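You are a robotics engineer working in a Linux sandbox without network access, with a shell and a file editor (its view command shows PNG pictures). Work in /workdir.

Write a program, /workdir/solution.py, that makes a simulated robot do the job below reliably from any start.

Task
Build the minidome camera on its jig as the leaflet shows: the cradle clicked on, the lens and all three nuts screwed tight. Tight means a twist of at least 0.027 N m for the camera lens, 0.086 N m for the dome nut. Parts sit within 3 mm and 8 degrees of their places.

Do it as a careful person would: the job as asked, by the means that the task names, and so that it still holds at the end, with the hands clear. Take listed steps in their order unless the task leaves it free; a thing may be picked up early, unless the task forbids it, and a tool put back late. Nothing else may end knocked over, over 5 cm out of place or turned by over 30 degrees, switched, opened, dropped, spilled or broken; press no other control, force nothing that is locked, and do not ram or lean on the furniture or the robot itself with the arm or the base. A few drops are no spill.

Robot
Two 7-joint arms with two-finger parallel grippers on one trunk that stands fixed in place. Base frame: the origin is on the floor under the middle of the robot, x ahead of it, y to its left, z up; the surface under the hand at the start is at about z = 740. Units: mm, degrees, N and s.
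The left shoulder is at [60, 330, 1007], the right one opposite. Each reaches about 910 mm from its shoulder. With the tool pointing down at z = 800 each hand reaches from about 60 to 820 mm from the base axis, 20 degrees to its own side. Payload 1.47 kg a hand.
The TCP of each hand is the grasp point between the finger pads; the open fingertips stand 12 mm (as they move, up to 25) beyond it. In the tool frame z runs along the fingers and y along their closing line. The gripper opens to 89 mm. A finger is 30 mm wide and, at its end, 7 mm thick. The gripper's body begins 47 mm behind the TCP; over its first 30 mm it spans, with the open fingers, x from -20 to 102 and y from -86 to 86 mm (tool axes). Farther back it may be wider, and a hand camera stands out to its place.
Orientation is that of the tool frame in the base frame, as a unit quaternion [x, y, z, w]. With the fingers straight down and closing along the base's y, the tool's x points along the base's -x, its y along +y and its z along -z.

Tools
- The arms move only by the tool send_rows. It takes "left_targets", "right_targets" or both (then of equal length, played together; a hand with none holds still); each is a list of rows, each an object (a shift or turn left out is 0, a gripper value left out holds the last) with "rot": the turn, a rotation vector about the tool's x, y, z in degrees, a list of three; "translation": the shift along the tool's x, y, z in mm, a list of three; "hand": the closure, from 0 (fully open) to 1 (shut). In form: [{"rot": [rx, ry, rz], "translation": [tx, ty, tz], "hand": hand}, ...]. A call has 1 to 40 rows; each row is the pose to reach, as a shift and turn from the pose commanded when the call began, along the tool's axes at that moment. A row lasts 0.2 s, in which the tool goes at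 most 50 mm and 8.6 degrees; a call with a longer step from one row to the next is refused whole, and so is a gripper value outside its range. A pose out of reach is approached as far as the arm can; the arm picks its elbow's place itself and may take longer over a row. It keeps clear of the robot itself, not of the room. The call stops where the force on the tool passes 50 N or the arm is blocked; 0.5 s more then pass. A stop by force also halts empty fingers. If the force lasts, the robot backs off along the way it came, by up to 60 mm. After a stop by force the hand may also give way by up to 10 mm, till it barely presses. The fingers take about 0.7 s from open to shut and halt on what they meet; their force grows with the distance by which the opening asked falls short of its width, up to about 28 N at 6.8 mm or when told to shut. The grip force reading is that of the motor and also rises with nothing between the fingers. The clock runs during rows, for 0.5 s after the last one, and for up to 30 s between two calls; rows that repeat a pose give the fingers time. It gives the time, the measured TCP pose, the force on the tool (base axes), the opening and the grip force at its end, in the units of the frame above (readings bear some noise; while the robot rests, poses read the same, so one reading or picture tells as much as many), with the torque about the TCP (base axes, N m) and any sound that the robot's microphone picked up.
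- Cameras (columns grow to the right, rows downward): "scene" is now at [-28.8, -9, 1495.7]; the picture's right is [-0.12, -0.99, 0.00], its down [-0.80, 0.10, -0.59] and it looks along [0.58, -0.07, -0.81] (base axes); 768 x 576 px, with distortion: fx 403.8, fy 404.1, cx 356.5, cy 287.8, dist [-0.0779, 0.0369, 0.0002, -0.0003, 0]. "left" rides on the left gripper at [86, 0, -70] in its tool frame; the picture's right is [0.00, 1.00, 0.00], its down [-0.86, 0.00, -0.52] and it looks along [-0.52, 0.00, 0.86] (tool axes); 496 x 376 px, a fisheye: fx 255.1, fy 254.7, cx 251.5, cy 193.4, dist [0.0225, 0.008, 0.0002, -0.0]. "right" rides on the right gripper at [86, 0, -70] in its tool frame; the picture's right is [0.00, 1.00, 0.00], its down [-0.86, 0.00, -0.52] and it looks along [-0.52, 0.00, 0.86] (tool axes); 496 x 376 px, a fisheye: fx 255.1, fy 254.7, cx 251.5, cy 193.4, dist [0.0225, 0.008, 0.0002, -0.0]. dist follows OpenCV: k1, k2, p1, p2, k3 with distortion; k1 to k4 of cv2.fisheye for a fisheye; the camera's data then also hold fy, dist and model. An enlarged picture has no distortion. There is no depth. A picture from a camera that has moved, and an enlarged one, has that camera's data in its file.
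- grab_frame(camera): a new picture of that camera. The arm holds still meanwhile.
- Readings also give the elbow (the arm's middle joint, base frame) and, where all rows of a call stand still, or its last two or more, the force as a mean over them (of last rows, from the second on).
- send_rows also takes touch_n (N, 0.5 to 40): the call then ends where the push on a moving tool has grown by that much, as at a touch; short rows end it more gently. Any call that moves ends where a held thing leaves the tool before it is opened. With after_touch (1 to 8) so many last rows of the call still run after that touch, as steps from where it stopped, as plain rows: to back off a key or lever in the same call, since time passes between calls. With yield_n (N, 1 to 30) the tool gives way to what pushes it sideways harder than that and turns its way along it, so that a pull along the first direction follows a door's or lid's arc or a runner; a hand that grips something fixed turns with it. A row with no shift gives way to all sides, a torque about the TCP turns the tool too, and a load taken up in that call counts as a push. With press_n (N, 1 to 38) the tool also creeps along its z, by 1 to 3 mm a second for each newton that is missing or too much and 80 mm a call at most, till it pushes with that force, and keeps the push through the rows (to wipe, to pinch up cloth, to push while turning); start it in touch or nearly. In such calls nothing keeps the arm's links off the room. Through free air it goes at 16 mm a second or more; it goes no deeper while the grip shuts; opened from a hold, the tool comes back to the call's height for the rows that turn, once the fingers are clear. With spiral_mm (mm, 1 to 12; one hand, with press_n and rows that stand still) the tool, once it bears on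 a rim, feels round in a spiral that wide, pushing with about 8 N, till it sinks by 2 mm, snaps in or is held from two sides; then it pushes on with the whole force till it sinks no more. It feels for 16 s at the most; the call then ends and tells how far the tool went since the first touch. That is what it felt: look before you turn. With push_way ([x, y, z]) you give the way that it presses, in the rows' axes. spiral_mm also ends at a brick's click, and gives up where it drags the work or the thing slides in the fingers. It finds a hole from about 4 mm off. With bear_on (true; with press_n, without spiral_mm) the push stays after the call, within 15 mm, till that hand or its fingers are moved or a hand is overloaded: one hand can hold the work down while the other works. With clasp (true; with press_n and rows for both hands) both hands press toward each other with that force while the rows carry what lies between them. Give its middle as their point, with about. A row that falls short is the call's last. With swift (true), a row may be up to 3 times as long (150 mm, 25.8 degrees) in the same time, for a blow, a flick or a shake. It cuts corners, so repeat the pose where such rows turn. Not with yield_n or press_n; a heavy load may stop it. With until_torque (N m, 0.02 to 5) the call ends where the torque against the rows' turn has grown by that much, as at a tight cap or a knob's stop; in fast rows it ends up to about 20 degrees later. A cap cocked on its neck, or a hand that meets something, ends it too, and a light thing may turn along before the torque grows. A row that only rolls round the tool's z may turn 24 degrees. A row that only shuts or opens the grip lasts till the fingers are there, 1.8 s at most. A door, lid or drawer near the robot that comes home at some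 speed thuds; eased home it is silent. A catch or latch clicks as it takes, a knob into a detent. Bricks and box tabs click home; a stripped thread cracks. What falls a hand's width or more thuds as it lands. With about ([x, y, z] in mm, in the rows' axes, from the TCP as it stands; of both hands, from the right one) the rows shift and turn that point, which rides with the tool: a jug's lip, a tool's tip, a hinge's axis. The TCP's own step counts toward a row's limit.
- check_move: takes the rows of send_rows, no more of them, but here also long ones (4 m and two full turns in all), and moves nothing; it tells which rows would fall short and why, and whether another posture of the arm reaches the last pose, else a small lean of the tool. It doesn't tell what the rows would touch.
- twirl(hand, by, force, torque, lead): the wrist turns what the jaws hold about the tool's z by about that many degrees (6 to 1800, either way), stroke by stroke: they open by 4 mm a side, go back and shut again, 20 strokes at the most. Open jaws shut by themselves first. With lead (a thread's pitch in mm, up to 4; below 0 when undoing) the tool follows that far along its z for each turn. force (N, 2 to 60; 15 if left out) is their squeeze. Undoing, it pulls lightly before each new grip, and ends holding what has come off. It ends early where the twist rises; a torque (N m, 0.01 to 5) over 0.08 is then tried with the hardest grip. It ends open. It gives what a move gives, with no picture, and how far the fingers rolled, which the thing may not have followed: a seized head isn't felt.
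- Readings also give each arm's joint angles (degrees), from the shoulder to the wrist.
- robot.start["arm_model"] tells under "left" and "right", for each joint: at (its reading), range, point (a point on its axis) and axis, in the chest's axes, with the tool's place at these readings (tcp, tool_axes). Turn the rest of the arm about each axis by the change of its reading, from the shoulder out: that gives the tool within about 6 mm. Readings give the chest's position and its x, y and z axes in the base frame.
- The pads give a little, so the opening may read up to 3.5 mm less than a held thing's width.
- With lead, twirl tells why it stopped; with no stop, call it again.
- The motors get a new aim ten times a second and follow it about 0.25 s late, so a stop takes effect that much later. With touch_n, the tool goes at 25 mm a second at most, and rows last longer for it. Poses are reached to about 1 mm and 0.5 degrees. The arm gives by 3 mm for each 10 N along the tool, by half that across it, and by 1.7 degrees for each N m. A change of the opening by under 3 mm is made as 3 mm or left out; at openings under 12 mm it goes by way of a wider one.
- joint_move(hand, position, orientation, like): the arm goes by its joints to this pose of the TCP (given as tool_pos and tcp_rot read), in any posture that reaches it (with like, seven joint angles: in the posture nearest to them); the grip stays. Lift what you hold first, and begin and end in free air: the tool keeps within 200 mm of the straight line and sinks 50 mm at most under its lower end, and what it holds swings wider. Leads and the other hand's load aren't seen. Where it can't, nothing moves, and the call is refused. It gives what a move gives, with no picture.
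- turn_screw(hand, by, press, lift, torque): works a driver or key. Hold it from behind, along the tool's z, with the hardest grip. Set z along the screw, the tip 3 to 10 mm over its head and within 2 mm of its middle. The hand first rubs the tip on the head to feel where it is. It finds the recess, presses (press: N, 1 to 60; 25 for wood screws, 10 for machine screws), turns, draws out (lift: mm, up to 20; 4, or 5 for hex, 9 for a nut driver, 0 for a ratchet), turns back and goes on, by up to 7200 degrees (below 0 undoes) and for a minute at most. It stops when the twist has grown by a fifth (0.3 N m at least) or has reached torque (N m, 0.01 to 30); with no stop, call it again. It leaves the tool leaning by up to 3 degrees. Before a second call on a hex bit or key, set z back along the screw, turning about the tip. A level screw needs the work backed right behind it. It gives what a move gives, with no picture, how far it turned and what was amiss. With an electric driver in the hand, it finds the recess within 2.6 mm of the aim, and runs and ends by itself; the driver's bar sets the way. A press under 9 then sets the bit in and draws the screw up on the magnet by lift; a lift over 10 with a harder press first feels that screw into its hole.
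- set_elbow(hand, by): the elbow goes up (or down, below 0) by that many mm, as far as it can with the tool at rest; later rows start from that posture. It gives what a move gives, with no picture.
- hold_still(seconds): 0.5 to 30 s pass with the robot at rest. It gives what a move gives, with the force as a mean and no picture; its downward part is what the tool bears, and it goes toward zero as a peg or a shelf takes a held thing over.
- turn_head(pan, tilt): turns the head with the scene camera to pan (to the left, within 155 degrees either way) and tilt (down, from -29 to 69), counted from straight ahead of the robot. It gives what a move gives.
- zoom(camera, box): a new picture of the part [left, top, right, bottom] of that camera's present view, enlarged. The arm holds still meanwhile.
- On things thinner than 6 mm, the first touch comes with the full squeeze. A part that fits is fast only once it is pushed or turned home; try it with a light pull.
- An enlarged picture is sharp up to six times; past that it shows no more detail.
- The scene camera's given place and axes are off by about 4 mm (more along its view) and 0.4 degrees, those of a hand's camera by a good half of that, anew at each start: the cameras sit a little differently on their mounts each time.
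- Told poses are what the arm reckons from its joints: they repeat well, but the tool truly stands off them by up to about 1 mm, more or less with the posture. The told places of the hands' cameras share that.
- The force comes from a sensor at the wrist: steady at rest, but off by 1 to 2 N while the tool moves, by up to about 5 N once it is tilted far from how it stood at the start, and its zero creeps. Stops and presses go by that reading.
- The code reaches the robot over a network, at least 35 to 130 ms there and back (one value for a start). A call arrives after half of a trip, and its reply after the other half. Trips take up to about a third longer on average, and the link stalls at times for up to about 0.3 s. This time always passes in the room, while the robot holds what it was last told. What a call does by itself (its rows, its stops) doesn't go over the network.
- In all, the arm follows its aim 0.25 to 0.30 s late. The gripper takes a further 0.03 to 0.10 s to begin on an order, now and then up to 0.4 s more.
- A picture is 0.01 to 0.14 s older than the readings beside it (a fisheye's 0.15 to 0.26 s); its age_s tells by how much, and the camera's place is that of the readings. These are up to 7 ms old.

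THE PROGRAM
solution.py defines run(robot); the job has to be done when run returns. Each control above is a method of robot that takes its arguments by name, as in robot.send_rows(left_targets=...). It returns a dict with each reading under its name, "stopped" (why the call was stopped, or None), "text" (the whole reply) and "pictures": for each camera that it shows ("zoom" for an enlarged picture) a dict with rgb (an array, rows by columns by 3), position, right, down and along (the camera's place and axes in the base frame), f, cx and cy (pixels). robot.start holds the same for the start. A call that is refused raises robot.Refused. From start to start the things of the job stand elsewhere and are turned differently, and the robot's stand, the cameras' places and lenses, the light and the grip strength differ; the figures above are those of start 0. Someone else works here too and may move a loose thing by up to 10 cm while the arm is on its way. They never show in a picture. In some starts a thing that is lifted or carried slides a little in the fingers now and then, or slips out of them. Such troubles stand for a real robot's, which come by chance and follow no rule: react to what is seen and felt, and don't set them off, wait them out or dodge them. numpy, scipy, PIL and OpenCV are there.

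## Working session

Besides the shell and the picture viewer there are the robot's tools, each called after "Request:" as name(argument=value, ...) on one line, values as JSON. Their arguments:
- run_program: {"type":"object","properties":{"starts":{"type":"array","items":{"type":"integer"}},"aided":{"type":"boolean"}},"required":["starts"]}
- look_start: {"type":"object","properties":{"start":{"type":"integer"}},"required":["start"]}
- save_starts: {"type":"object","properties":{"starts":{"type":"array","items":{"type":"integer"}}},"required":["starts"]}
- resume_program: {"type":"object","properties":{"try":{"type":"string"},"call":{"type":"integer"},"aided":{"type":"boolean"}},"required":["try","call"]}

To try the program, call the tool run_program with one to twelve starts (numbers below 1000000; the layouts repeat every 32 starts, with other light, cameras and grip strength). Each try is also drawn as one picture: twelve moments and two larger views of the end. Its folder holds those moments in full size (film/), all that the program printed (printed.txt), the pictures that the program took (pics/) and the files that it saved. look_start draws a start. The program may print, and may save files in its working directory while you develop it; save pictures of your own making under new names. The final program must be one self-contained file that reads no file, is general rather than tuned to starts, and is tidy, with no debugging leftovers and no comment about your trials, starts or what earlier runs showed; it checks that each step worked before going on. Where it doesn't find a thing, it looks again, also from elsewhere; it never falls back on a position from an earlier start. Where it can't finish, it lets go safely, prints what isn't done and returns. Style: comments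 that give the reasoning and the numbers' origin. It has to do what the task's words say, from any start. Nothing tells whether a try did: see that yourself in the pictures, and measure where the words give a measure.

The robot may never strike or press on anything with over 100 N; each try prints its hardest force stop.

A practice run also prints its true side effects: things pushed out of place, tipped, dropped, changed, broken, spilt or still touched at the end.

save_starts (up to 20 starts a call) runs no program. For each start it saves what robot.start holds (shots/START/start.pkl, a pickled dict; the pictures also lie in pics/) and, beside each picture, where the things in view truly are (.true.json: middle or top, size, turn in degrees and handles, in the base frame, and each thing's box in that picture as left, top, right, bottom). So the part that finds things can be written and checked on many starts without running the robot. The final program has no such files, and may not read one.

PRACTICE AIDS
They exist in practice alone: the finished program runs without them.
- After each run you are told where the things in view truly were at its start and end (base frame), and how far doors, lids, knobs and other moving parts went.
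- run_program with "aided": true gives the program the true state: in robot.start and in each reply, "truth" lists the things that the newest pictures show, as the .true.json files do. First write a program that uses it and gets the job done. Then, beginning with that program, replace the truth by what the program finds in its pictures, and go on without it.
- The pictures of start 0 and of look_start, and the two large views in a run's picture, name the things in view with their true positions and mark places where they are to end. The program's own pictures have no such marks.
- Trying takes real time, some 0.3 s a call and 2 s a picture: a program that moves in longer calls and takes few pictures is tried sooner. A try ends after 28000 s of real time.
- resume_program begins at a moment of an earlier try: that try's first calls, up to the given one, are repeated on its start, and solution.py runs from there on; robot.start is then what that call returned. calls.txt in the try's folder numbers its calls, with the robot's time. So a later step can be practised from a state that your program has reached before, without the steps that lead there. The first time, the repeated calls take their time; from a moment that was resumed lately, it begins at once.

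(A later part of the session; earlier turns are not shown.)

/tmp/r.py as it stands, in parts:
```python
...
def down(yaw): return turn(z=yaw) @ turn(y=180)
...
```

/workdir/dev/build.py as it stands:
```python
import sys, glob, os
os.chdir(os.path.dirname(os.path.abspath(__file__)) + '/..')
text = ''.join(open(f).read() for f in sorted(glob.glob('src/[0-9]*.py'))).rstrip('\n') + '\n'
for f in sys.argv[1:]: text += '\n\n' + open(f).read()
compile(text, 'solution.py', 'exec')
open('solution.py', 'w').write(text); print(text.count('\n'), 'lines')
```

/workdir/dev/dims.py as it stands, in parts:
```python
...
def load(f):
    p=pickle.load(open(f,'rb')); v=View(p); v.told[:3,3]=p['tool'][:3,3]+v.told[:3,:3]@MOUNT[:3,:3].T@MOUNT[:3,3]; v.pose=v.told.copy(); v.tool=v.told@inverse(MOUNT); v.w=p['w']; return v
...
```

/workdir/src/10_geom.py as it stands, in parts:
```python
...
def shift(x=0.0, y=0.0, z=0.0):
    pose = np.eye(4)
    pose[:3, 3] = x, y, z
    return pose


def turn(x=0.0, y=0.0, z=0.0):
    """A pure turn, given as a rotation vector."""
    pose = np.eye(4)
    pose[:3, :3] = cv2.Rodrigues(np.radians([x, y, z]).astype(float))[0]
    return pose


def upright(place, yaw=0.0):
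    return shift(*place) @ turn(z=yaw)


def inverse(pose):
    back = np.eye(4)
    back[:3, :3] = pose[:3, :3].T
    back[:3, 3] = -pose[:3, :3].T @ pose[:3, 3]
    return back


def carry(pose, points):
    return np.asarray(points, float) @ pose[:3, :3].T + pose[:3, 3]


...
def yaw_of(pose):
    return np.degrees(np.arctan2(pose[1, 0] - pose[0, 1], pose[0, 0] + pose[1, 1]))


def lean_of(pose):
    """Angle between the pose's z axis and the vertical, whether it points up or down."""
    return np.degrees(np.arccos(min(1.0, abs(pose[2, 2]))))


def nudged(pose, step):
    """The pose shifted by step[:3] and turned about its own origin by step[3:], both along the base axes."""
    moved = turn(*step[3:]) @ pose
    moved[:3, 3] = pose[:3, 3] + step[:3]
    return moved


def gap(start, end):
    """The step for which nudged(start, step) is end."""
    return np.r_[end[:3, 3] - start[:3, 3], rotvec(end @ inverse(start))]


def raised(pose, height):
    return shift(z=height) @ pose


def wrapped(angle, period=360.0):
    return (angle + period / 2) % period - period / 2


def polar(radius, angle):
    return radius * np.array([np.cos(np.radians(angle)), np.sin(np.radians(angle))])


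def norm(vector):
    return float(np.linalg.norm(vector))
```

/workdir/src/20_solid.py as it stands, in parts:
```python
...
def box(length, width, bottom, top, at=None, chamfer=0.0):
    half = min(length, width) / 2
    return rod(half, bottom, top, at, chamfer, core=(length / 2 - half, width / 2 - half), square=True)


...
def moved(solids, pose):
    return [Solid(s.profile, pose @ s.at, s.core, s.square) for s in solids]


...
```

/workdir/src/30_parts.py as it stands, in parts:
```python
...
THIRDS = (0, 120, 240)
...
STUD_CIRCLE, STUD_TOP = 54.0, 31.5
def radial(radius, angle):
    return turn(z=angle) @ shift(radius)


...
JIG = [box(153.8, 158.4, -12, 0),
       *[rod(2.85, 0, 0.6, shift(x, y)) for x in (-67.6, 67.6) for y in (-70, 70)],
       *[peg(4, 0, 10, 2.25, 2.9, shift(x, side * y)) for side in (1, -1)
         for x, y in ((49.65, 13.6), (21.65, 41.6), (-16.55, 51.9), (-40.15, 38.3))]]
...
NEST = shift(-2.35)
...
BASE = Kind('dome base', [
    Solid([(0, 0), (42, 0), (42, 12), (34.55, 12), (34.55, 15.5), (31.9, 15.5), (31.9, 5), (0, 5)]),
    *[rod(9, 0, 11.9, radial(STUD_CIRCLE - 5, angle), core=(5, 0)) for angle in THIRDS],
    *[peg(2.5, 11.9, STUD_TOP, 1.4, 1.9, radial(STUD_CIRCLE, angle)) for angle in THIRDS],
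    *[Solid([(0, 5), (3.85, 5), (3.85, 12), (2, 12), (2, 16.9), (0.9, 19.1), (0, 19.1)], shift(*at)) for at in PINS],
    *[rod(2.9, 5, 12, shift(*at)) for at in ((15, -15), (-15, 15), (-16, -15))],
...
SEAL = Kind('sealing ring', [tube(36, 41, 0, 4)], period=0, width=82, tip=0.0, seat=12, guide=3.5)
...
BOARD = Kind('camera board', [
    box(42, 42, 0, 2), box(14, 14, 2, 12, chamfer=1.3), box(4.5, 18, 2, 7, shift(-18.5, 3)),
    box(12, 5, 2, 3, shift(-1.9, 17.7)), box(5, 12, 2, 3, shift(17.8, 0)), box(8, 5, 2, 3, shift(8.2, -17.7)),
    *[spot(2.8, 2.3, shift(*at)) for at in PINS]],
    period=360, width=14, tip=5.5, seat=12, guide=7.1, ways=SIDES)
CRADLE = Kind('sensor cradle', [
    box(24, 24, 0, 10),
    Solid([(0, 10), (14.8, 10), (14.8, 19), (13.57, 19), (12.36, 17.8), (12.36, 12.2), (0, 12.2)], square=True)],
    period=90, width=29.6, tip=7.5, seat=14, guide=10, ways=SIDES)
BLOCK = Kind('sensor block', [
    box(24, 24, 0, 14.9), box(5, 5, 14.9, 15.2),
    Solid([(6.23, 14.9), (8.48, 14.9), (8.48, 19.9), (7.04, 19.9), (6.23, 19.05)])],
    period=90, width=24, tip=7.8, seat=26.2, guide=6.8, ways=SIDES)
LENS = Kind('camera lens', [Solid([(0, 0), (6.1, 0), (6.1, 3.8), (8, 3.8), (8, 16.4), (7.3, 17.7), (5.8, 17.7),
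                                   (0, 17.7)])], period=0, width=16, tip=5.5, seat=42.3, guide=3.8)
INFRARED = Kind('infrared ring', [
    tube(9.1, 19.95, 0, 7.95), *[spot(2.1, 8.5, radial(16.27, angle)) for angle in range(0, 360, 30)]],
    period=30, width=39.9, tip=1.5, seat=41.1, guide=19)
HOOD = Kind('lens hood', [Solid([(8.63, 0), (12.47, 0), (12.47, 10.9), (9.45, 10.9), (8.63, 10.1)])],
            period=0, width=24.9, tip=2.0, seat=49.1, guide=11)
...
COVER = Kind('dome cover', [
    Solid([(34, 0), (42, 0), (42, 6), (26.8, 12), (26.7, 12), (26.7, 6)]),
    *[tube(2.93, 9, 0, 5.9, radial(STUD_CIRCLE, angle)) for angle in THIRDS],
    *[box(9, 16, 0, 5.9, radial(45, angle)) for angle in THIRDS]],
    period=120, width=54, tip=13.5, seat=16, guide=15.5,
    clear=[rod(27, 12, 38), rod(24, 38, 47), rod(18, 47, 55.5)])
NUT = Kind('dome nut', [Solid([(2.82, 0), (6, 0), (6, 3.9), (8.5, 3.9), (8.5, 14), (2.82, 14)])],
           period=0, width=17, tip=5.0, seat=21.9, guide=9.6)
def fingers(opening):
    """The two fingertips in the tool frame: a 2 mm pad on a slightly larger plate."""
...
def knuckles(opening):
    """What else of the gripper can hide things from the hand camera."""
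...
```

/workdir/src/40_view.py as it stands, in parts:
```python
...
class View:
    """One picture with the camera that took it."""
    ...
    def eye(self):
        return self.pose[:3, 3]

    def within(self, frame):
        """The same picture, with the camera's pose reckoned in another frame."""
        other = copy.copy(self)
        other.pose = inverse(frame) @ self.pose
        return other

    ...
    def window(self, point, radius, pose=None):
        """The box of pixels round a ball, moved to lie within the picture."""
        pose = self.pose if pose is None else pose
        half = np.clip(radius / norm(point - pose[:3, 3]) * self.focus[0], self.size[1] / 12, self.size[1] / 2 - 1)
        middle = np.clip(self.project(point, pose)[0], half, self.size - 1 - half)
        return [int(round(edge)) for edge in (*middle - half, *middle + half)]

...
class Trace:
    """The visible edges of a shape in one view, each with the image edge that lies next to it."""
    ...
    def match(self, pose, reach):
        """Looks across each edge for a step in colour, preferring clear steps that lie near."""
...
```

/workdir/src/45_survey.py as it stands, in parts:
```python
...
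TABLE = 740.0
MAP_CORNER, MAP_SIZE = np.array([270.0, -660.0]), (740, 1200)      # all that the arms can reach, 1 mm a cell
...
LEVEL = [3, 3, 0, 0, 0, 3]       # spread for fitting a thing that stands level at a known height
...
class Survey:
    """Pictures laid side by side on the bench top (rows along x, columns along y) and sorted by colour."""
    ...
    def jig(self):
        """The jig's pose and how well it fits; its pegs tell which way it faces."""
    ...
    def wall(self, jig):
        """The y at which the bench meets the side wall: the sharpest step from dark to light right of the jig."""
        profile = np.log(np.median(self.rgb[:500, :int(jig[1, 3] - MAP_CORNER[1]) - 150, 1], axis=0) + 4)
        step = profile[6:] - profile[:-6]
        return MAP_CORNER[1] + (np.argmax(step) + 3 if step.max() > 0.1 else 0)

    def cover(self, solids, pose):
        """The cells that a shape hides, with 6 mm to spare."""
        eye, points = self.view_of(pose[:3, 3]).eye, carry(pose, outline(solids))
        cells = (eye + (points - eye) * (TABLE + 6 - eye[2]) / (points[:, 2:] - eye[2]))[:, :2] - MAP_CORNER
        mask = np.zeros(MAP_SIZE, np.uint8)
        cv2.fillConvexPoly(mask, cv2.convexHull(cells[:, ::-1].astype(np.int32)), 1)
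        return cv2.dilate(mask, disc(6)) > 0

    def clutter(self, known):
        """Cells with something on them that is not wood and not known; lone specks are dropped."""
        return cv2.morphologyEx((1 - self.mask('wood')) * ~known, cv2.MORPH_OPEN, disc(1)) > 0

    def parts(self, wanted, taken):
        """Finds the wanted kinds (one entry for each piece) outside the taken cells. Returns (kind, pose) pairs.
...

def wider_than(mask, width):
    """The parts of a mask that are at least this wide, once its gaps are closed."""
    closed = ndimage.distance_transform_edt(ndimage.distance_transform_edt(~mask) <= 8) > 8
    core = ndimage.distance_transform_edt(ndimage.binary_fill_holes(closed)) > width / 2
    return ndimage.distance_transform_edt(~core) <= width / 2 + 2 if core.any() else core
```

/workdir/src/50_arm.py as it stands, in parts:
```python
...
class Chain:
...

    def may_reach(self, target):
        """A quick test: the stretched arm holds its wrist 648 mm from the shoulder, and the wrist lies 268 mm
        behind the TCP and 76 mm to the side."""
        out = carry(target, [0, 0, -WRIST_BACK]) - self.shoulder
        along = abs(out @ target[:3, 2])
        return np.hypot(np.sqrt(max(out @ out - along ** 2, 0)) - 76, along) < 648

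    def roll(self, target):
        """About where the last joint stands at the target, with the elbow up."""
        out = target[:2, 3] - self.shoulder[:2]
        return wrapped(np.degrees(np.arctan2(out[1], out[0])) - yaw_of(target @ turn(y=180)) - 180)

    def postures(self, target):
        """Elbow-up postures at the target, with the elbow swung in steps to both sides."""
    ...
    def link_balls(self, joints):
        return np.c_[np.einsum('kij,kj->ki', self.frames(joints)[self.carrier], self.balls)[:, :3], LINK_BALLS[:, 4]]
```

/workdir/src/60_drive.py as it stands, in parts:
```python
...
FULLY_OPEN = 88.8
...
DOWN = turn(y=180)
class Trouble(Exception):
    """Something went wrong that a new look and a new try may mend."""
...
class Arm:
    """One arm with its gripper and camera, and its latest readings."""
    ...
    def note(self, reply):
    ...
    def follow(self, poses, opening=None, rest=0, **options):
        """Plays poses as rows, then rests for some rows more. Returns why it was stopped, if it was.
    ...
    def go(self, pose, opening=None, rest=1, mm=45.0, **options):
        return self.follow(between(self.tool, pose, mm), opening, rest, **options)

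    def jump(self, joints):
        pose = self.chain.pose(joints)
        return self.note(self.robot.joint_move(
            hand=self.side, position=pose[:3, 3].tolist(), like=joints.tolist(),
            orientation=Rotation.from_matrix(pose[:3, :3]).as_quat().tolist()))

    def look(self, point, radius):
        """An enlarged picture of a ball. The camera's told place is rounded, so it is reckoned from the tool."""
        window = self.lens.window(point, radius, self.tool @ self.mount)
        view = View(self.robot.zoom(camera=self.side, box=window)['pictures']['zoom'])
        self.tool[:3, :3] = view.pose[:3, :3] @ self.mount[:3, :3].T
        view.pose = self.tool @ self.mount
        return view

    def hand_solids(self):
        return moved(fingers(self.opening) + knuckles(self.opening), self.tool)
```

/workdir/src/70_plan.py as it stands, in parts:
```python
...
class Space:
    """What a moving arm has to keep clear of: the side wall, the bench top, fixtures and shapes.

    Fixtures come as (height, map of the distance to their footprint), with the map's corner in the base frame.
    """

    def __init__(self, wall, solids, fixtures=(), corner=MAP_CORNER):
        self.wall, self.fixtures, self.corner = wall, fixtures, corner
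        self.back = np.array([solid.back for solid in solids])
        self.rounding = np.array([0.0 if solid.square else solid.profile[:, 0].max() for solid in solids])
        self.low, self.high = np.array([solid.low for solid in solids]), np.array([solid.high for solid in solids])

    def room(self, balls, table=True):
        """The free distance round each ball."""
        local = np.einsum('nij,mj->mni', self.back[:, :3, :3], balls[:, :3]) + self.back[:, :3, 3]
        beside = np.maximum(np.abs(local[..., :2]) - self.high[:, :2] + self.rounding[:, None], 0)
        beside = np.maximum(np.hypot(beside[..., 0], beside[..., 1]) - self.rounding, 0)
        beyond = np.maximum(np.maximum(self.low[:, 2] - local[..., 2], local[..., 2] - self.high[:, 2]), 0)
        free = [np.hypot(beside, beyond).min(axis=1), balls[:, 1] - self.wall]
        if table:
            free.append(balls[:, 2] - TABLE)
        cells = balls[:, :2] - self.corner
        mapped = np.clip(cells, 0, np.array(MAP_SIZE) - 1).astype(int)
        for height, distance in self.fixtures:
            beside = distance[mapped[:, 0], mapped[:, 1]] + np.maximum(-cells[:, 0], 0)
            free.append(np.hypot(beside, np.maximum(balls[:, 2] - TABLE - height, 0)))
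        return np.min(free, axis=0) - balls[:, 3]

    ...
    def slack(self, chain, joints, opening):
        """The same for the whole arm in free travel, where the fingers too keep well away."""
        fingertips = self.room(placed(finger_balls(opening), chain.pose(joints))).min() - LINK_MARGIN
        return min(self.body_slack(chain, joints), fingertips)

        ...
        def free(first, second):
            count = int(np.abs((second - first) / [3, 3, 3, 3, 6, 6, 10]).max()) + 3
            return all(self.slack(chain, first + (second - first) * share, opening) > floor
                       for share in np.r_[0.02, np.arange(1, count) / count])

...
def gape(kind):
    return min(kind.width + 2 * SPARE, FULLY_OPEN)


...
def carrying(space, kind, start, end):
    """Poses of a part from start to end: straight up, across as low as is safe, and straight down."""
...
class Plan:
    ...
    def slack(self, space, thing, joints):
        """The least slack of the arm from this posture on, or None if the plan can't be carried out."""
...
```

```bash
cd /workdir; python3 - <<'E'
s=open('/workdir/src/50_arm.py').read()
a=s.index('    def may_reach'); b=s.index('    def roll')
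s=s[:a]+'''    def may_reach(self, target):
        """A quick test: the wrist lies 247 mm behind the TCP and 76 mm aside, 644 mm from the shoulder at most."""
        out = carry(target, [0, 0, -247]) - self.shoulder
        along = out @ target[:3, 2]
        return np.hypot(np.sqrt(max(out @ out - along ** 2, 0)) - 76, along) < 644

'''+s[b:]
open('/workdir/src/50_arm.py','w').write(s)
s=open('/workdir/src/70_plan.py').read()
s=s.replace('''    Fixtures come as (height, map of the distance to their footprint), with the map's corner in the base frame.
''','''    Fixtures come as (height, map of the distance to their footprint).
''').replace('''fixtures=(), corner=MAP_CORNER):
        self.wall, self.fixtures, self.corner = wall, fixtures, corner''','''fixtures=()):
        self.wall, self.fixtures = wall, fixtures''').replace("balls[:, :2] - self.corner","balls[:, :2] - MAP_CORNER")
open('/workdir/src/70_plan.py','w').write(s)
s=open('/workdir/src/45_survey.py').read()
s=s.replace("ndimage.distance_transform_edt(~mask) <= 8) > 8","ndimage.distance_transform_edt(~mask) <= gaps) > gaps").replace('''def wider_than(mask, width):
    """The parts of a mask that are at least this wide, once its gaps are closed."""''','''def wider_than(mask, width, gaps):
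    """The parts of a mask that are at least this wide, once its gaps of up to twice that size are closed."""''')
open('/workdir/src/45_survey.py','w').write(s)
s=open('/workdir/src/60_drive.py').read()
s=s.replace('''    def hand_solids(self):''','''    def calibrate(self):
        """Finds where the camera truly sits (some mm off its place) from how it sees the open fingers."""
        view = self.look(carry(self.tool, [0, 0, -3]), 62).within(self.tool)
        sight = self.mount[:3, 3] / norm(self.mount[:3, 3])
        pose, support = locate(view, fingers(FULLY_OPEN), [shift(*sight * step) for step in np.arange(-9, 10, 1.5)],
                               8, [2, 2, 2, 0, 0, 0], knuckles(FULLY_OPEN), keep=5)
        if support > 0.35:
            self.mount = inverse(pose) @ self.mount
        return support > 0.35

    def hand_solids(self):''')
open('/workdir/src/60_drive.py','w').write(s)
E
cat > src/80_job.py <<'E'
# ---------------------------------------------------------------- the job

ORDER = (BASE, SEAL, BOARD, CRADLE, BLOCK, LENS, INFRARED, HOOD, COVER, NUT, NUT, NUT)
SITS_ON = {SEAL: BASE, BOARD: BASE, CRADLE: BOARD, BLOCK: CRADLE, LENS: BLOCK, INFRARED: BLOCK, HOOD: LENS,
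           COVER: BASE, NUT: BASE}
PARKED = {'right': shift(350, -305, 1180), 'left': shift(350, 330, 1180)}      # high, out of the head's view
FREE = [3, 3, 3, 5, 5, 5]       # spread for fitting a thing that may lie askew
HOVER = 14.0                    # mm between a held part and what takes it, for the camera to see both


class Thing:
    def __init__(self, kind, pose):
        self.kind, self.pose = kind, pose

    def solids(self):
        return moved(self.kind.solids, self.pose)

    def middle(self):
        return carry(self.pose, [0, 0, self.kind.height / 2])


class Job:
    def __init__(self, robot):
        self.robot = robot
        self.right, self.left = self.arms = Arm(robot, 'right'), Arm(robot, 'left')
        self.jig, self.wall, self.fixtures = None, None, []
        self.loose, self.built = [], []
        self.scene_correction = np.eye(4)
        self.parked = set()

    # ------------------------------------------------------------ getting about

    def space(self, without=None):
        if not self.fixtures:
            # Until the bench has been looked over, keep 14 cm above it and short of whatever stands at its back.
            return Space(self.wall, [box(2000, 3000, 0, TABLE + 140), box(400, 3000, 0, 1100, shift(1020))])
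        things = [thing for thing in self.loose + self.built if thing is not without]
        solids = [solid for thing in things for solid in moved(thing.kind.bulk, thing.pose)]
        return Space(self.wall, solids + moved(JIG, self.jig), self.fixtures)

    def travel(self, arm, joints):
        self.parked.discard(arm)
        route = self.space().route(arm.chain, arm.joints, joints, arm.opening)
        if route is None:
            raise Trouble(f'no free way for the {arm.side} arm')
        for posture in route:
            stopped = arm.jump(posture)
            if stopped:
                raise Trouble(stopped)

    def park(self, *arms):
        for arm in arms:
            if arm not in self.parked:
                self.travel(arm, arm.chain.postures(PARKED[arm.side] @ turn(z=-90) @ DOWN)[0])
                self.parked.add(arm)

    def visit(self, arm, joints):
        self.park(*[other for other in self.arms if other is not arm])
        self.travel(arm, joints)

    # ------------------------------------------------------------ finding things

    def overview(self):
        """Enlarged pictures of the whole bench from the head."""
        self.park(self.left, self.right)
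        self.robot.turn_head(pan=-8, tilt=50)
        whole = View(self.robot.grab_frame(camera='scene')['pictures']['scene'])
        windows = [whole.window(np.array([x, y, TABLE]), radius)
                   for x, radius in ((430, 185), (760, 200)) for y in (-480, -170, 140, 400)]
        views = [View(self.robot.zoom(camera='scene', box=window)['pictures']['zoom']) for window in windows]
        for view in views:
            view.pose = self.scene_correction @ view.pose
        return views

    def prepare(self):
        for arm in self.arms:
            arm.calibrate()
        # The wall is not seen yet. It can be no nearer than the right arm reaches now, or when it hangs plain.
        links = self.right.chain.link_balls(self.right.joints)
        self.wall = min((links[:, 1] - links[:, 3]).min() - 1, self.right.chain.shoulder[1] - 150)
        views = self.overview()
        survey = Survey(views)
        seen, support = survey.jig()
        self.wall = survey.wall(seen)
        # The head's camera is off by up to 2 cm on the bench; the hand's camera tells by how much.
        arm = self.right
        self.visit(arm, arm.chain.postures(shift(seen[0, 3] - 110, seen[1, 3] + 30, TABLE + 200) @ turn(z=-30) @ DOWN)[0])
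        arm.go(arm.tool)
        self.jig, support = locate(arm.look(seen[:3, 3], 125), JIG, [seen], 30, LEVEL, arm.hand_solids())
        self.scene_correction = self.jig @ inverse(seen)
        for view in views:
            view.pose = self.scene_correction @ view.pose
        survey = Survey(views)
        self.wall = survey.wall(self.jig)
        known = survey.cover(JIG, self.jig)
        tall = wider_than(survey.clutter(known), 120, 8)
        self.loose = [Thing(kind, pose) for kind, pose in survey.parts(ORDER, tall)]
        for thing in self.loose:
            known |= survey.cover(thing.kind.bulk, thing.pose)
        # One picture gives no heights. Cables and stands are low, cartons and devices are a hand high,
        # and anything as wide as the leaflet rises to its height a little behind its foot.
        low = survey.clutter(known)
        bulky = wider_than(low, 50, 14) & ~known
        behind = ndimage.distance_transform_edt(tall) > 45
        self.fixtures = [(height, ndimage.distance_transform_edt(~mask))
                         for height, mask in ((13, low), (90, bulky), (270, behind)) if mask.any()]

    def blockers(self, arm, place, without=None):
        near = [thing for thing in self.loose + self.built
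                if thing is not without and norm(thing.pose[:2, 3] - place[:2]) < 120]
        return arm.hand_solids() + [solid for thing in near for solid in thing.solids()]

    def examine(self, arm, thing, distance):
        """Puts a loose thing's pose right from the hand's camera, if it lies within distance of where it was."""
        kind = thing.kind
        view = arm.look(thing.middle(), kind.radius + distance + 8)
        blockers = self.blockers(arm, thing.middle(), thing)
        turns = (-6, -3, 0, 3, 6) if kind.period else (0,)
        pose, support = locate(view, kind.solids, [thing.pose @ turn(z=yaw) for yaw in turns], distance, LEVEL, blockers)
        if support < 0.65:
            # It may rest on the jig, or lean on its edge.
            leans = [(0, 0), *[polar(lean, angle) for lean in (8, 17) for angle in range(0, 360, 45)]]
            poses = [nudged(upright([*thing.pose[:2, 3], TABLE + rest], yaw_of(thing.pose)), [0, 0, 0, *lean, 0])
                     for rest in (0, 7, 14) for lean in leans]
            askew = locate(view, kind.solids, poses, distance + 8, FREE, blockers, keep=8)
            if askew[1] > support + 0.1:
                pose, support = askew
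        if support < 0.45:
            raise Trouble(f'the {kind.name} is not where it was')
        thing.pose = pose

    # ------------------------------------------------------------ taking and carrying

    def seat_of(self, kind):
        """The pose that a part of this kind has when it is home."""
        if kind is BASE:
            return self.jig @ NEST
        under = next(thing for thing in self.built if thing.kind is SITS_ON[kind]).pose
        seat = upright([*under[:2, 3], self.jig[2, 3] + kind.seat], yaw_of(under))
        if kind is NUT:
            return seat @ radial(STUD_CIRCLE, THIRDS[sum(thing.kind is NUT for thing in self.built)])
        return seat

    def plan_to_seat(self, thing):
        kind = thing.kind
        seat = self.seat_of(kind)
        goals = [seat @ turn(z=yaw) for yaw in range(0, 360, kind.period or 15)]
        # The fingers pass between the studs with the sealing ring, and stay beside the dome with a nut.
        every = {SEAL: 60, NUT: 180}.get(kind)

        def suits(tool):
            return every is None or abs(wrapped(yaw_of(inverse(seat) @ tool @ DOWN), every)) < 8

        if not kind.period:
            thing.pose = thing.pose @ turn(z=yaw_of(seat) - yaw_of(thing.pose))
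        space = self.space(thing)
        for arm in self.arms:
            plan = best_plan(arm, space, thing, goals, kind.guide + HOVER, suits=suits)
            if plan:
                return plan
        return None

    def plan_to_bench(self, thing):
        """A plan that puts the part on a free spot from where the right hand can take it straight down."""
        space, kind = self.space(thing), thing.kind
        spots = np.array([(x, y, TABLE + 6, 0) for x in range(380, 660, 20) for y in range(-300, 280, 20)], float)
        room = np.minimum(space.room(spots, table=False) - kind.radius, 50)
        reach = np.linalg.norm(spots[:, :2] - self.right.chain.shoulder[:2], axis=1)
        spots = spots[(reach < 640) & (room > min(45, room.max() - 5)) & (spots[:, 1] > self.wall + 200)]
        goals = [upright([x, y, TABLE], yaw_of(thing.pose) + yaw) for x, y in spots[:, :2] for yaw in (0, 60, -60)]
        arms = sorted(self.arms, key=lambda arm: norm(arm.chain.shoulder - thing.pose[:3, 3]))
        for tilt in (0, 10, -10, 20, -20, 30, 40, 50):
            for arm in arms:
                plan = best_plan(arm, space, thing, goals, 10.0, tilt)
                if plan:
                    return plan
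        raise Trouble(f'no way to take the {kind.name}')

    def take(self, thing, plan):
        """Looks twice on the way down, grips, and returns the part's pose in the tool frame."""
        arm, kind = plan.arm, thing.kind
        self.visit(arm, plan.joints)
        arm.go(arm.tool, gape(kind), rest=0)
        self.examine(arm, thing, 16)
        if plan.slack(self.space(thing), thing, arm.joints) is None:
            raise Trouble(f'the {kind.name} needs another grasp')
        arm.go(thing.pose @ plan.hold @ shift(z=-(kind.height - kind.tip + 8)), rest=2)
        self.examine(arm, thing, 5)
        at_part = thing.pose @ plan.hold
        arm.go(at_part @ shift(z=-(kind.height - kind.tip + 3)), rest=0)
        if arm.go(at_part, mm=4, touch_n=6):
            raise Trouble(f'the fingers met something at the {kind.name}')
        arm.follow([arm.tool], opening=max(kind.width - 8, 0))
        if not -4.5 < arm.opening - kind.width < 1.5:
            raise Trouble(f'the fingers closed to {arm.opening:.1f} mm on the {kind.name}')
        return inverse(arm.tool) @ thing.pose

    def bring(self, thing, plan, held):
        arm = plan.arm
        way = carrying(self.space(thing), thing.kind, thing.pose, raised(plan.goal, plan.hover))
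        stopped = arm.follow([pose @ inverse(held) for pose in way], rest=2)
        thing.pose = arm.tool @ held
        if stopped:
            raise Trouble(stopped)

    def let_go(self, arm, thing):
        arm.follow([arm.tool], opening=gape(thing.kind))
        arm.go(arm.tool @ shift(z=-(thing.kind.height - thing.kind.tip + 15)), mm=15, rest=2)

    def ferry(self, thing):
        plan = self.plan_to_bench(thing)
        arm = plan.arm
        held = self.take(thing, plan)
        self.bring(thing, plan, held)
        arm.go(raised(plan.goal, -3) @ inverse(held), mm=2, touch_n=3)
        thing.pose = upright([*(arm.tool @ held)[:2, 3], TABLE], yaw_of(arm.tool @ held))
        self.let_go(arm, thing)
        arm.go(raised(arm.tool, 60), rest=0)

    # ------------------------------------------------------------ putting parts together

    def align(self, arm, thing, held, goal):
        """Sees the held part and what takes it in one picture. Returns both poses anew."""
        kind = thing.kind
        view = arm.look(goal[:3, 3] + [0, 0, kind.guide + HOVER / 2 + kind.height / 3], kind.radius + 24)
        held, support = locate(view.within(arm.tool), kind.solids, [held], 4, [1, 1, 0, 0, 0, 2 * bool(kind.period)],
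                               fingers(arm.opening) + knuckles(arm.opening))
        thing.pose = arm.tool @ held
        before = self.seat_of(kind)
        if kind is BASE:
            self.jig, _ = fit(view, JIG, self.jig, LEVEL, self.blockers(arm, goal[:3, 3]))
        else:
            under = next(one for one in self.built if one.kind is SITS_ON[kind])
            under.pose, _ = locate(view, under.kind.solids, [under.pose], 3,
                                   [1, 1, 0, 0, 0, 1 * (bool(under.kind.period) and kind is not NUT)],
                                   self.blockers(arm, goal[:3, 3], under))
        return held, self.seat_of(kind) @ inverse(before) @ goal

    def insert(self, thing, plan, held):
        arm, kind = plan.arm, thing.kind
        held, goal = self.align(arm, thing, held, plan.goal)
        arm.go(raised(goal, kind.guide + 3) @ inverse(held), mm=6)
        drop = {BOARD: 2.0, BASE: 1.0}.get(kind, -1.0)
        arm.go(raised(goal, drop) @ inverse(held), mm=1.5, touch_n=4)
        return goal, held

    def mount(self, kind):
        thing = next(thing for thing in self.loose if thing.kind is kind)
        plan = self.plan_to_seat(thing)
        if plan is None:
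            self.ferry(thing)
            plan = self.plan_to_seat(thing)
        held = self.take(thing, plan)
        self.bring(thing, plan, held)
        goal, held = self.insert(thing, plan, held)
        self.let_go(plan.arm, thing)
        self.loose.remove(thing)
        self.built.append(thing)
        view = plan.arm.look(goal[:3, 3] + [0, 0, kind.height / 2], kind.radius + 15)
        thing.pose, _ = locate(view, kind.solids, [goal], 3, [1, 1, 0, 0, 0, 2 * bool(kind.period)],
                               self.blockers(plan.arm, goal[:3, 3], thing))
        plan.arm.go(raised(plan.arm.tool, max(TABLE + 125 - plan.arm.tool[2, 3], 0)), rest=0)


def run(robot):
    job = Job(robot)
    job.prepare()
    for kind in ORDER:
        job.mount(kind)
E
cat > dev/tap.py <<'E'
# ---- development taps (not part of the final program)
import pickle, time, traceback, os
np.set_printoptions(precision=2, suppress=True, linewidth=200)
class Tap:
    def __init__(self, robot, first=0):
        self.real, self.start, self.Refused, self.n, self.last = robot, robot.start, robot.Refused, first, None
    def __getattr__(self, name):
        def call(**k):
            o = getattr(self.real, name)(**k); self.n += 1
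            if name in ('zoom', 'grab_frame'):
                self.truth = o.get('truth'); return o
            h = k.get('hand') or ('left' if 'left_targets' in k else 'right')
            rows = k.get(h + '_targets'); extra = {a: b for a, b in k.items() if not a.endswith('targets') and a not in ('hand', 'position', 'orientation', 'like')}
            what = '%d rows%s' % (len(rows), ' hand %.2f' % rows[-1]['hand'] if 'hand' in rows[-1] else '') if rows else name
            dq = ' dq %.0f' % np.abs(np.array(o[h + '_joint angles']) - k['like']).max() if 'like' in k else ''
            print('  %3d %5.0fs %s %s %s%s -> %s F%s Tz%.3f w%.1f/%.0f %s' % (self.n, o['t'], h[0], what, extra or '', dq, o[h + '_tool_pos'], o[h + '_force'], o[h + '_ft_torque'][2], o[h + '_width'], o[h + '_finger_force'], (o['stopped'] or '')[:110]), *['%s=%s' % (a, b) for a, b in o.items() if a.replace(h + '_', '') not in KNOWN and not a.startswith(('left_', 'right_'))])
            if name == 'twirl' or 'spiral_mm' in k or VERBOSE: print('      ', ' | '.join(l for l in o['text'].split('\n') if l.split(':')[0].replace('left_', '').replace('right_', '') not in KNOWN)[:500])
            self.last = o
            return o
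        return call
VERBOSE = False
KNOWN = 'stopped,text,t,tool_pos,tcp_rot,force,ft_torque,width,finger_force,joint angles,elbow,chest position,chest axes,head pan, tilt,pictures,truth'.split(',') + ['head pan, tilt']
NAMES = {id(k.solids): k.name.split()[-1] if k is not INFRARED else 'ir' for k in ORDER}; NAMES[id(JIG)] = 'jig'
SHOTS, TAP = {}, []
_locate, _fit, _depth = locate, fit, [0]
def _record(view, solids, before, pose, support, blockers):
    if view.size[0] != 496 or _depth[0]: return
    name = NAMES.get(id(solids), 'other'); n = TAP[0].n
    spread = [3, 3, 3, 0, 0, 0]; free = _fit(view, solids, pose, spread, blockers, (3, 2, 1.5))
    print('      fit %d %s %s yaw %.1f lean %.1f sup %.2f | moved %s | z free %s %.2f' % (n, name, pose[:3, 3], yaw_of(pose), lean_of(pose), support, gap(before, pose)[[0, 1, 2, 5]], gap(pose, free[0])[:3], free[1]))
    im = SHOTS.setdefault(n, np.ascontiguousarray((255 * (view.rgb[::-1, ::-1, ::-1] / 255.) ** .7).astype(np.uint8)))
    t = Trace(view, solids, pose, blockers, 7); t.match(pose, 1.5)
    for p, w, o in zip(t.pixels, t.weight, t.offset):
        cv2.circle(im, tuple(np.round((495 - p) * 16).astype(int)), 16, (0, 255, 0) if w > 0 and abs(o) < 1.2 else (0, 0, 255), -1, cv2.LINE_AA, 4)
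    cv2.putText(im, str(n), (4, 24), 0, .8, (255, 0, 255), 2); cv2.imwrite('o%03d.jpg' % n, im)
    if KEEP: pickle.dump(dict(rgb=view.rgb, pose=view.pose, focus=view.focus, centre=view.centre, name=name, at=pose, before=before, blockers=[(s.profile, s.at, s.core, s.square) for s in blockers]), open('v%03d_%s.pkl' % (n, name), 'wb'))
KEEP = False
def locate(view, solids, poses, distance, spread, blockers=(), keep=1):
    _depth[0] += 1; out = _locate(view, solids, poses, distance, spread, blockers, keep); _depth[0] -= 1
    _record(view, solids, poses[len(poses) // 2], *out, blockers); return out
def fit(view, solids, pose, spread, blockers=(), *a, **k):
    out = _fit(view, solids, pose, spread, blockers, *a, **k); _record(view, solids, pose, *out, blockers); return out
KINDS = {k.name: k for k in ORDER}
def save_state(job, name):
    th = lambda l: [(t.kind.name, t.pose) for t in l]
    pickle.dump(dict(n=TAP[0].n, jig=job.jig, wall=job.wall, fixtures=[(h, m.astype(np.float16)) for h, m in job.fixtures], loose=th(job.loose), built=th(job.built), corr=job.scene_correction, parked=[a.side for a in job.parked], mounts=[a.mount for a in job.arms], start={k: v for k, v in TAP[0].start.items() if k != 'truth'}), open('state_%s.pkl' % name, 'wb')) if name.startswith('0') else pickle.dump(dict(n=TAP[0].n, jig=job.jig, loose=th(job.loose), built=th(job.built), parked=[a.side for a in job.parked]), open('state_%s.pkl' % name, 'wb'))
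def load_state(robot, folder, name):
    import glob
    d = pickle.load(open(glob.glob('/workdir/runs/%s/state_0*.pkl' % folder.split('+')[0])[0], 'rb')); d.update(pickle.load(open('/workdir/runs/%s/state_%s.pkl' % (folder.split('+')[-1], name), 'rb')))
    tap = Tap(robot, d['n']); now = robot.start; tap.start = d['start']; TAP.append(tap); job = Job(tap)
    job.jig, job.wall, job.fixtures, job.scene_correction = d['jig'], d['wall'], [(h, m.astype(float)) for h, m in d['fixtures']], d['corr']
    job.loose, job.built = [[Thing(KINDS[n], p) for n, p in d[k]] for k in ('loose', 'built')]
    job.parked = {a for a in job.arms if a.side in d['parked']}
    o = now if 'right_tool_pos' in now else tap.hold_still(seconds=0.5)
    for a, m in zip(job.arms, d['mounts']): a.mount = m; a.note(o)
    return job
_mount = Job.mount
def mount(self, kind):
    name = '%d_%s' % (len(self.built), NAMES[id(kind.solids)]); save_state(self, name); print('==', name, 'after call', TAP[0].n, 'cpu %.0f' % time.process_time())
    return _mount(self, kind)
Job.mount = mount
_best_plan = best_plan
def best_plan(arm, space, thing, goals, hover, tilt=0.0, **k):
    t0 = time.process_time(); p = _best_plan(arm, space, thing, goals, hover, tilt, **k)
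    if p or time.process_time() - t0 > .5: print('   plan', arm.side, 'tilt', tilt, '%.1fs' % (time.process_time() - t0), *(('yaw', round(yaw_of(thing.pose @ p.hold @ DOWN)), '->', round(yaw_of(p.goal @ p.hold @ DOWN)), 'goal', p.goal[:3, 3], p.joints.round()) if p else ()))
    return p
_run = run
def run(robot):
    TAP.append(Tap(robot))
    try: _run(TAP[0])
    except Exception: print(traceback.format_exc()[-900:])
E
cat > dev/ov.py <<'E'
"""ov.py run cols n n n ... -> pics/a.png (overlays of those calls)"""
import sys, cv2, numpy as np, glob
run = glob.glob('/workdir/runs/%s*' % sys.argv[1])[0]; cols = int(sys.argv[2])
ims = [cv2.imread('%s/o%03d.jpg' % (run, int(n))) for n in sys.argv[3:]]
ims = [i for i in ims if i is not None]
M = np.zeros((496 * ((len(ims) + cols - 1) // cols), 496 * cols, 3), np.uint8)
for k, im in enumerate(ims): M[k // cols * 496:k // cols * 496 + 496, k % cols * 496:k % cols * 496 + 496] = im
if cols > 3: M = cv2.resize(M, None, fx=3.1 / cols, fy=3.1 / cols, interpolation=cv2.INTER_AREA)
cv2.imwrite('/workdir/pics/a.png', M)
E
cat > /tmp/tail.py <<'E'
KEEP = True
ORDER_ALL = ORDER
def _run(robot):
    job = Job(robot)
    job.prepare()
    for kind in ORDER[:6]:
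        job.mount(kind)
E
python3 dev/build.py dev/tap.py /tmp/tail.py
```

```text
1373 lines
```

```bash
cd /workdir && ls -la . src dev runs && wc -l src/*.py dev/*.py
```

```text
.:
total 108
drwxr-xr-x  8 agent agent  4096 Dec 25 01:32 .
drwxr-xr-x 22 root  root   4096 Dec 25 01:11 ..
drwxr-xr-x  2 agent agent  4096 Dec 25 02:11 dev
drwxr-xr-x  2 agent agent  4096 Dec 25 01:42 pics
drwxr-xr-x 21 agent agent  4096 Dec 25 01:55 runs
drwxr-xr-x 18 agent agent  4096 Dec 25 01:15 shots
-rw-r--r--  1 agent agent 71036 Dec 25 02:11 solution.py
drwxr-xr-x  2 agent agent  4096 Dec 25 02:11 src
drwxr-xr-x  3 agent agent  4096 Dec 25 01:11 start0

dev:
total 80
drwxr-xr-x 2 agent agent 4096 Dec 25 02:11 .
drwxr-xr-x 8 agent agent 4096 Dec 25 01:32 ..
-rw-r--r-- 1 agent agent 4525 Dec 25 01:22 base.py
-rw-r--r-- 1 agent agent  340 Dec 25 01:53 build.py
-rw-r--r-- 1 agent agent 4938 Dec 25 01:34 collect.py
-rw-r--r-- 1 agent agent 1352 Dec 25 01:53 collect2.py
-rw-r--r-- 1 agent agent 6092 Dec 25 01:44 dims.pkl
-rw-r--r-- 1 agent agent 9193 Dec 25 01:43 dims.py
-rw-r--r-- 1 agent agent 1126 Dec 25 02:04 lib.py
-rw-r--r-- 1 agent agent  891 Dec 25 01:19 mos.py
-rw-r--r-- 1 agent agent  624 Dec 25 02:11 ov.py
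-rw-r--r-- 1 agent agent 1798 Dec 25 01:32 shapes0.py
-rw-r--r-- 1 agent agent 1238 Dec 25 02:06 t_survey.py
-rw-r--r-- 1 agent agent 6020 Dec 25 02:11 tap.py

runs:
total 84
drwxr-xr-x 21 agent agent 4096 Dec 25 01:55 .
drwxr-xr-x  8 agent agent 4096 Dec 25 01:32 ..
drwxr-xr-x  4 agent agent 4096 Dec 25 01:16 002_start0
drwxr-xr-x  4 agent agent 4096 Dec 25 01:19 003_start0
drwxr-xr-x  4 agent agent 4096 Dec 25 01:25 004_start0
drwxr-xr-x  4 agent agent 4096 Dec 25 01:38 005_start0
drwxr-xr-x  4 agent agent 4096 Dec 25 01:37 005_start13
drwxr-xr-x  4 agent agent 4096 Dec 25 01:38 005_start2
drwxr-xr-x  4 agent agent 4096 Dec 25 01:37 005_start7
drwxr-xr-x  4 agent agent 4096 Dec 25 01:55 006_start0
drwxr-xr-x  4 agent agent 4096 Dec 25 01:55 006_start10
drwxr-xr-x  4 agent agent 4096 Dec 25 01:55 006_start12
drwxr-xr-x  4 agent agent 4096 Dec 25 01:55 006_start13
drwxr-xr-x  4 agent agent 4096 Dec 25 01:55 006_start14
drwxr-xr-x  4 agent agent 4096 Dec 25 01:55 006_start33
drwxr-xr-x  4 agent agent 4096 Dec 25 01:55 006_start35
drwxr-xr-x  4 agent agent 4096 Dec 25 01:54 006_start38
drwxr-xr-x  4 agent agent 4096 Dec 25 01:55 006_start4
drwxr-xr-x  4 agent agent 4096 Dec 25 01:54 006_start43
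drwxr-xr-x  4 agent agent 4096 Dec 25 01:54 006_start5
drwxr-xr-x  4 agent agent 4096 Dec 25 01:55 006_start8

src:
total 92
drwxr-xr-x 2 agent agent  4096 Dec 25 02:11 .
drwxr-xr-x 8 agent agent  4096 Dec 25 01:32 ..
-rw-r--r-- 1 agent agent  1894 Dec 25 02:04 10_geom.py
-rw-r--r-- 1 agent agent  7278 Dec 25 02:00 20_solid.py
-rw-r--r-- 1 agent agent  5898 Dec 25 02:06 30_parts.py
-rw-r--r-- 1 agent agent  9472 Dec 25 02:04 40_view.py
-rw-r--r-- 1 agent agent  7587 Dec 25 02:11 45_survey.py
-rw-r--r-- 1 agent agent  6903 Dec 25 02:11 50_arm.py
-rw-r--r-- 1 agent agent  4187 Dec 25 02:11 60_drive.py
-rw-r--r-- 1 agent agent  8259 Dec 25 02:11 70_plan.py
-rw-r--r-- 1 agent agent 13397 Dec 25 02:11 80_job.py
   79 src/10_geom.py
  141 src/20_solid.py
  111 src/30_parts.py
  180 src/40_view.py
  127 src/45_survey.py
  127 src/50_arm.py
   91 src/60_drive.py
  166 src/70_plan.py
  269 src/80_job.py
   92 dev/base.py
    6 dev/build.py
   67 dev/collect.py
   27 dev/collect2.py
  114 dev/dims.py
   19 dev/lib.py
   19 dev/mos.py
    9 dev/ov.py
   21 dev/shapes0.py
   17 dev/t_survey.py
   71 dev/tap.py
 1753 total
```

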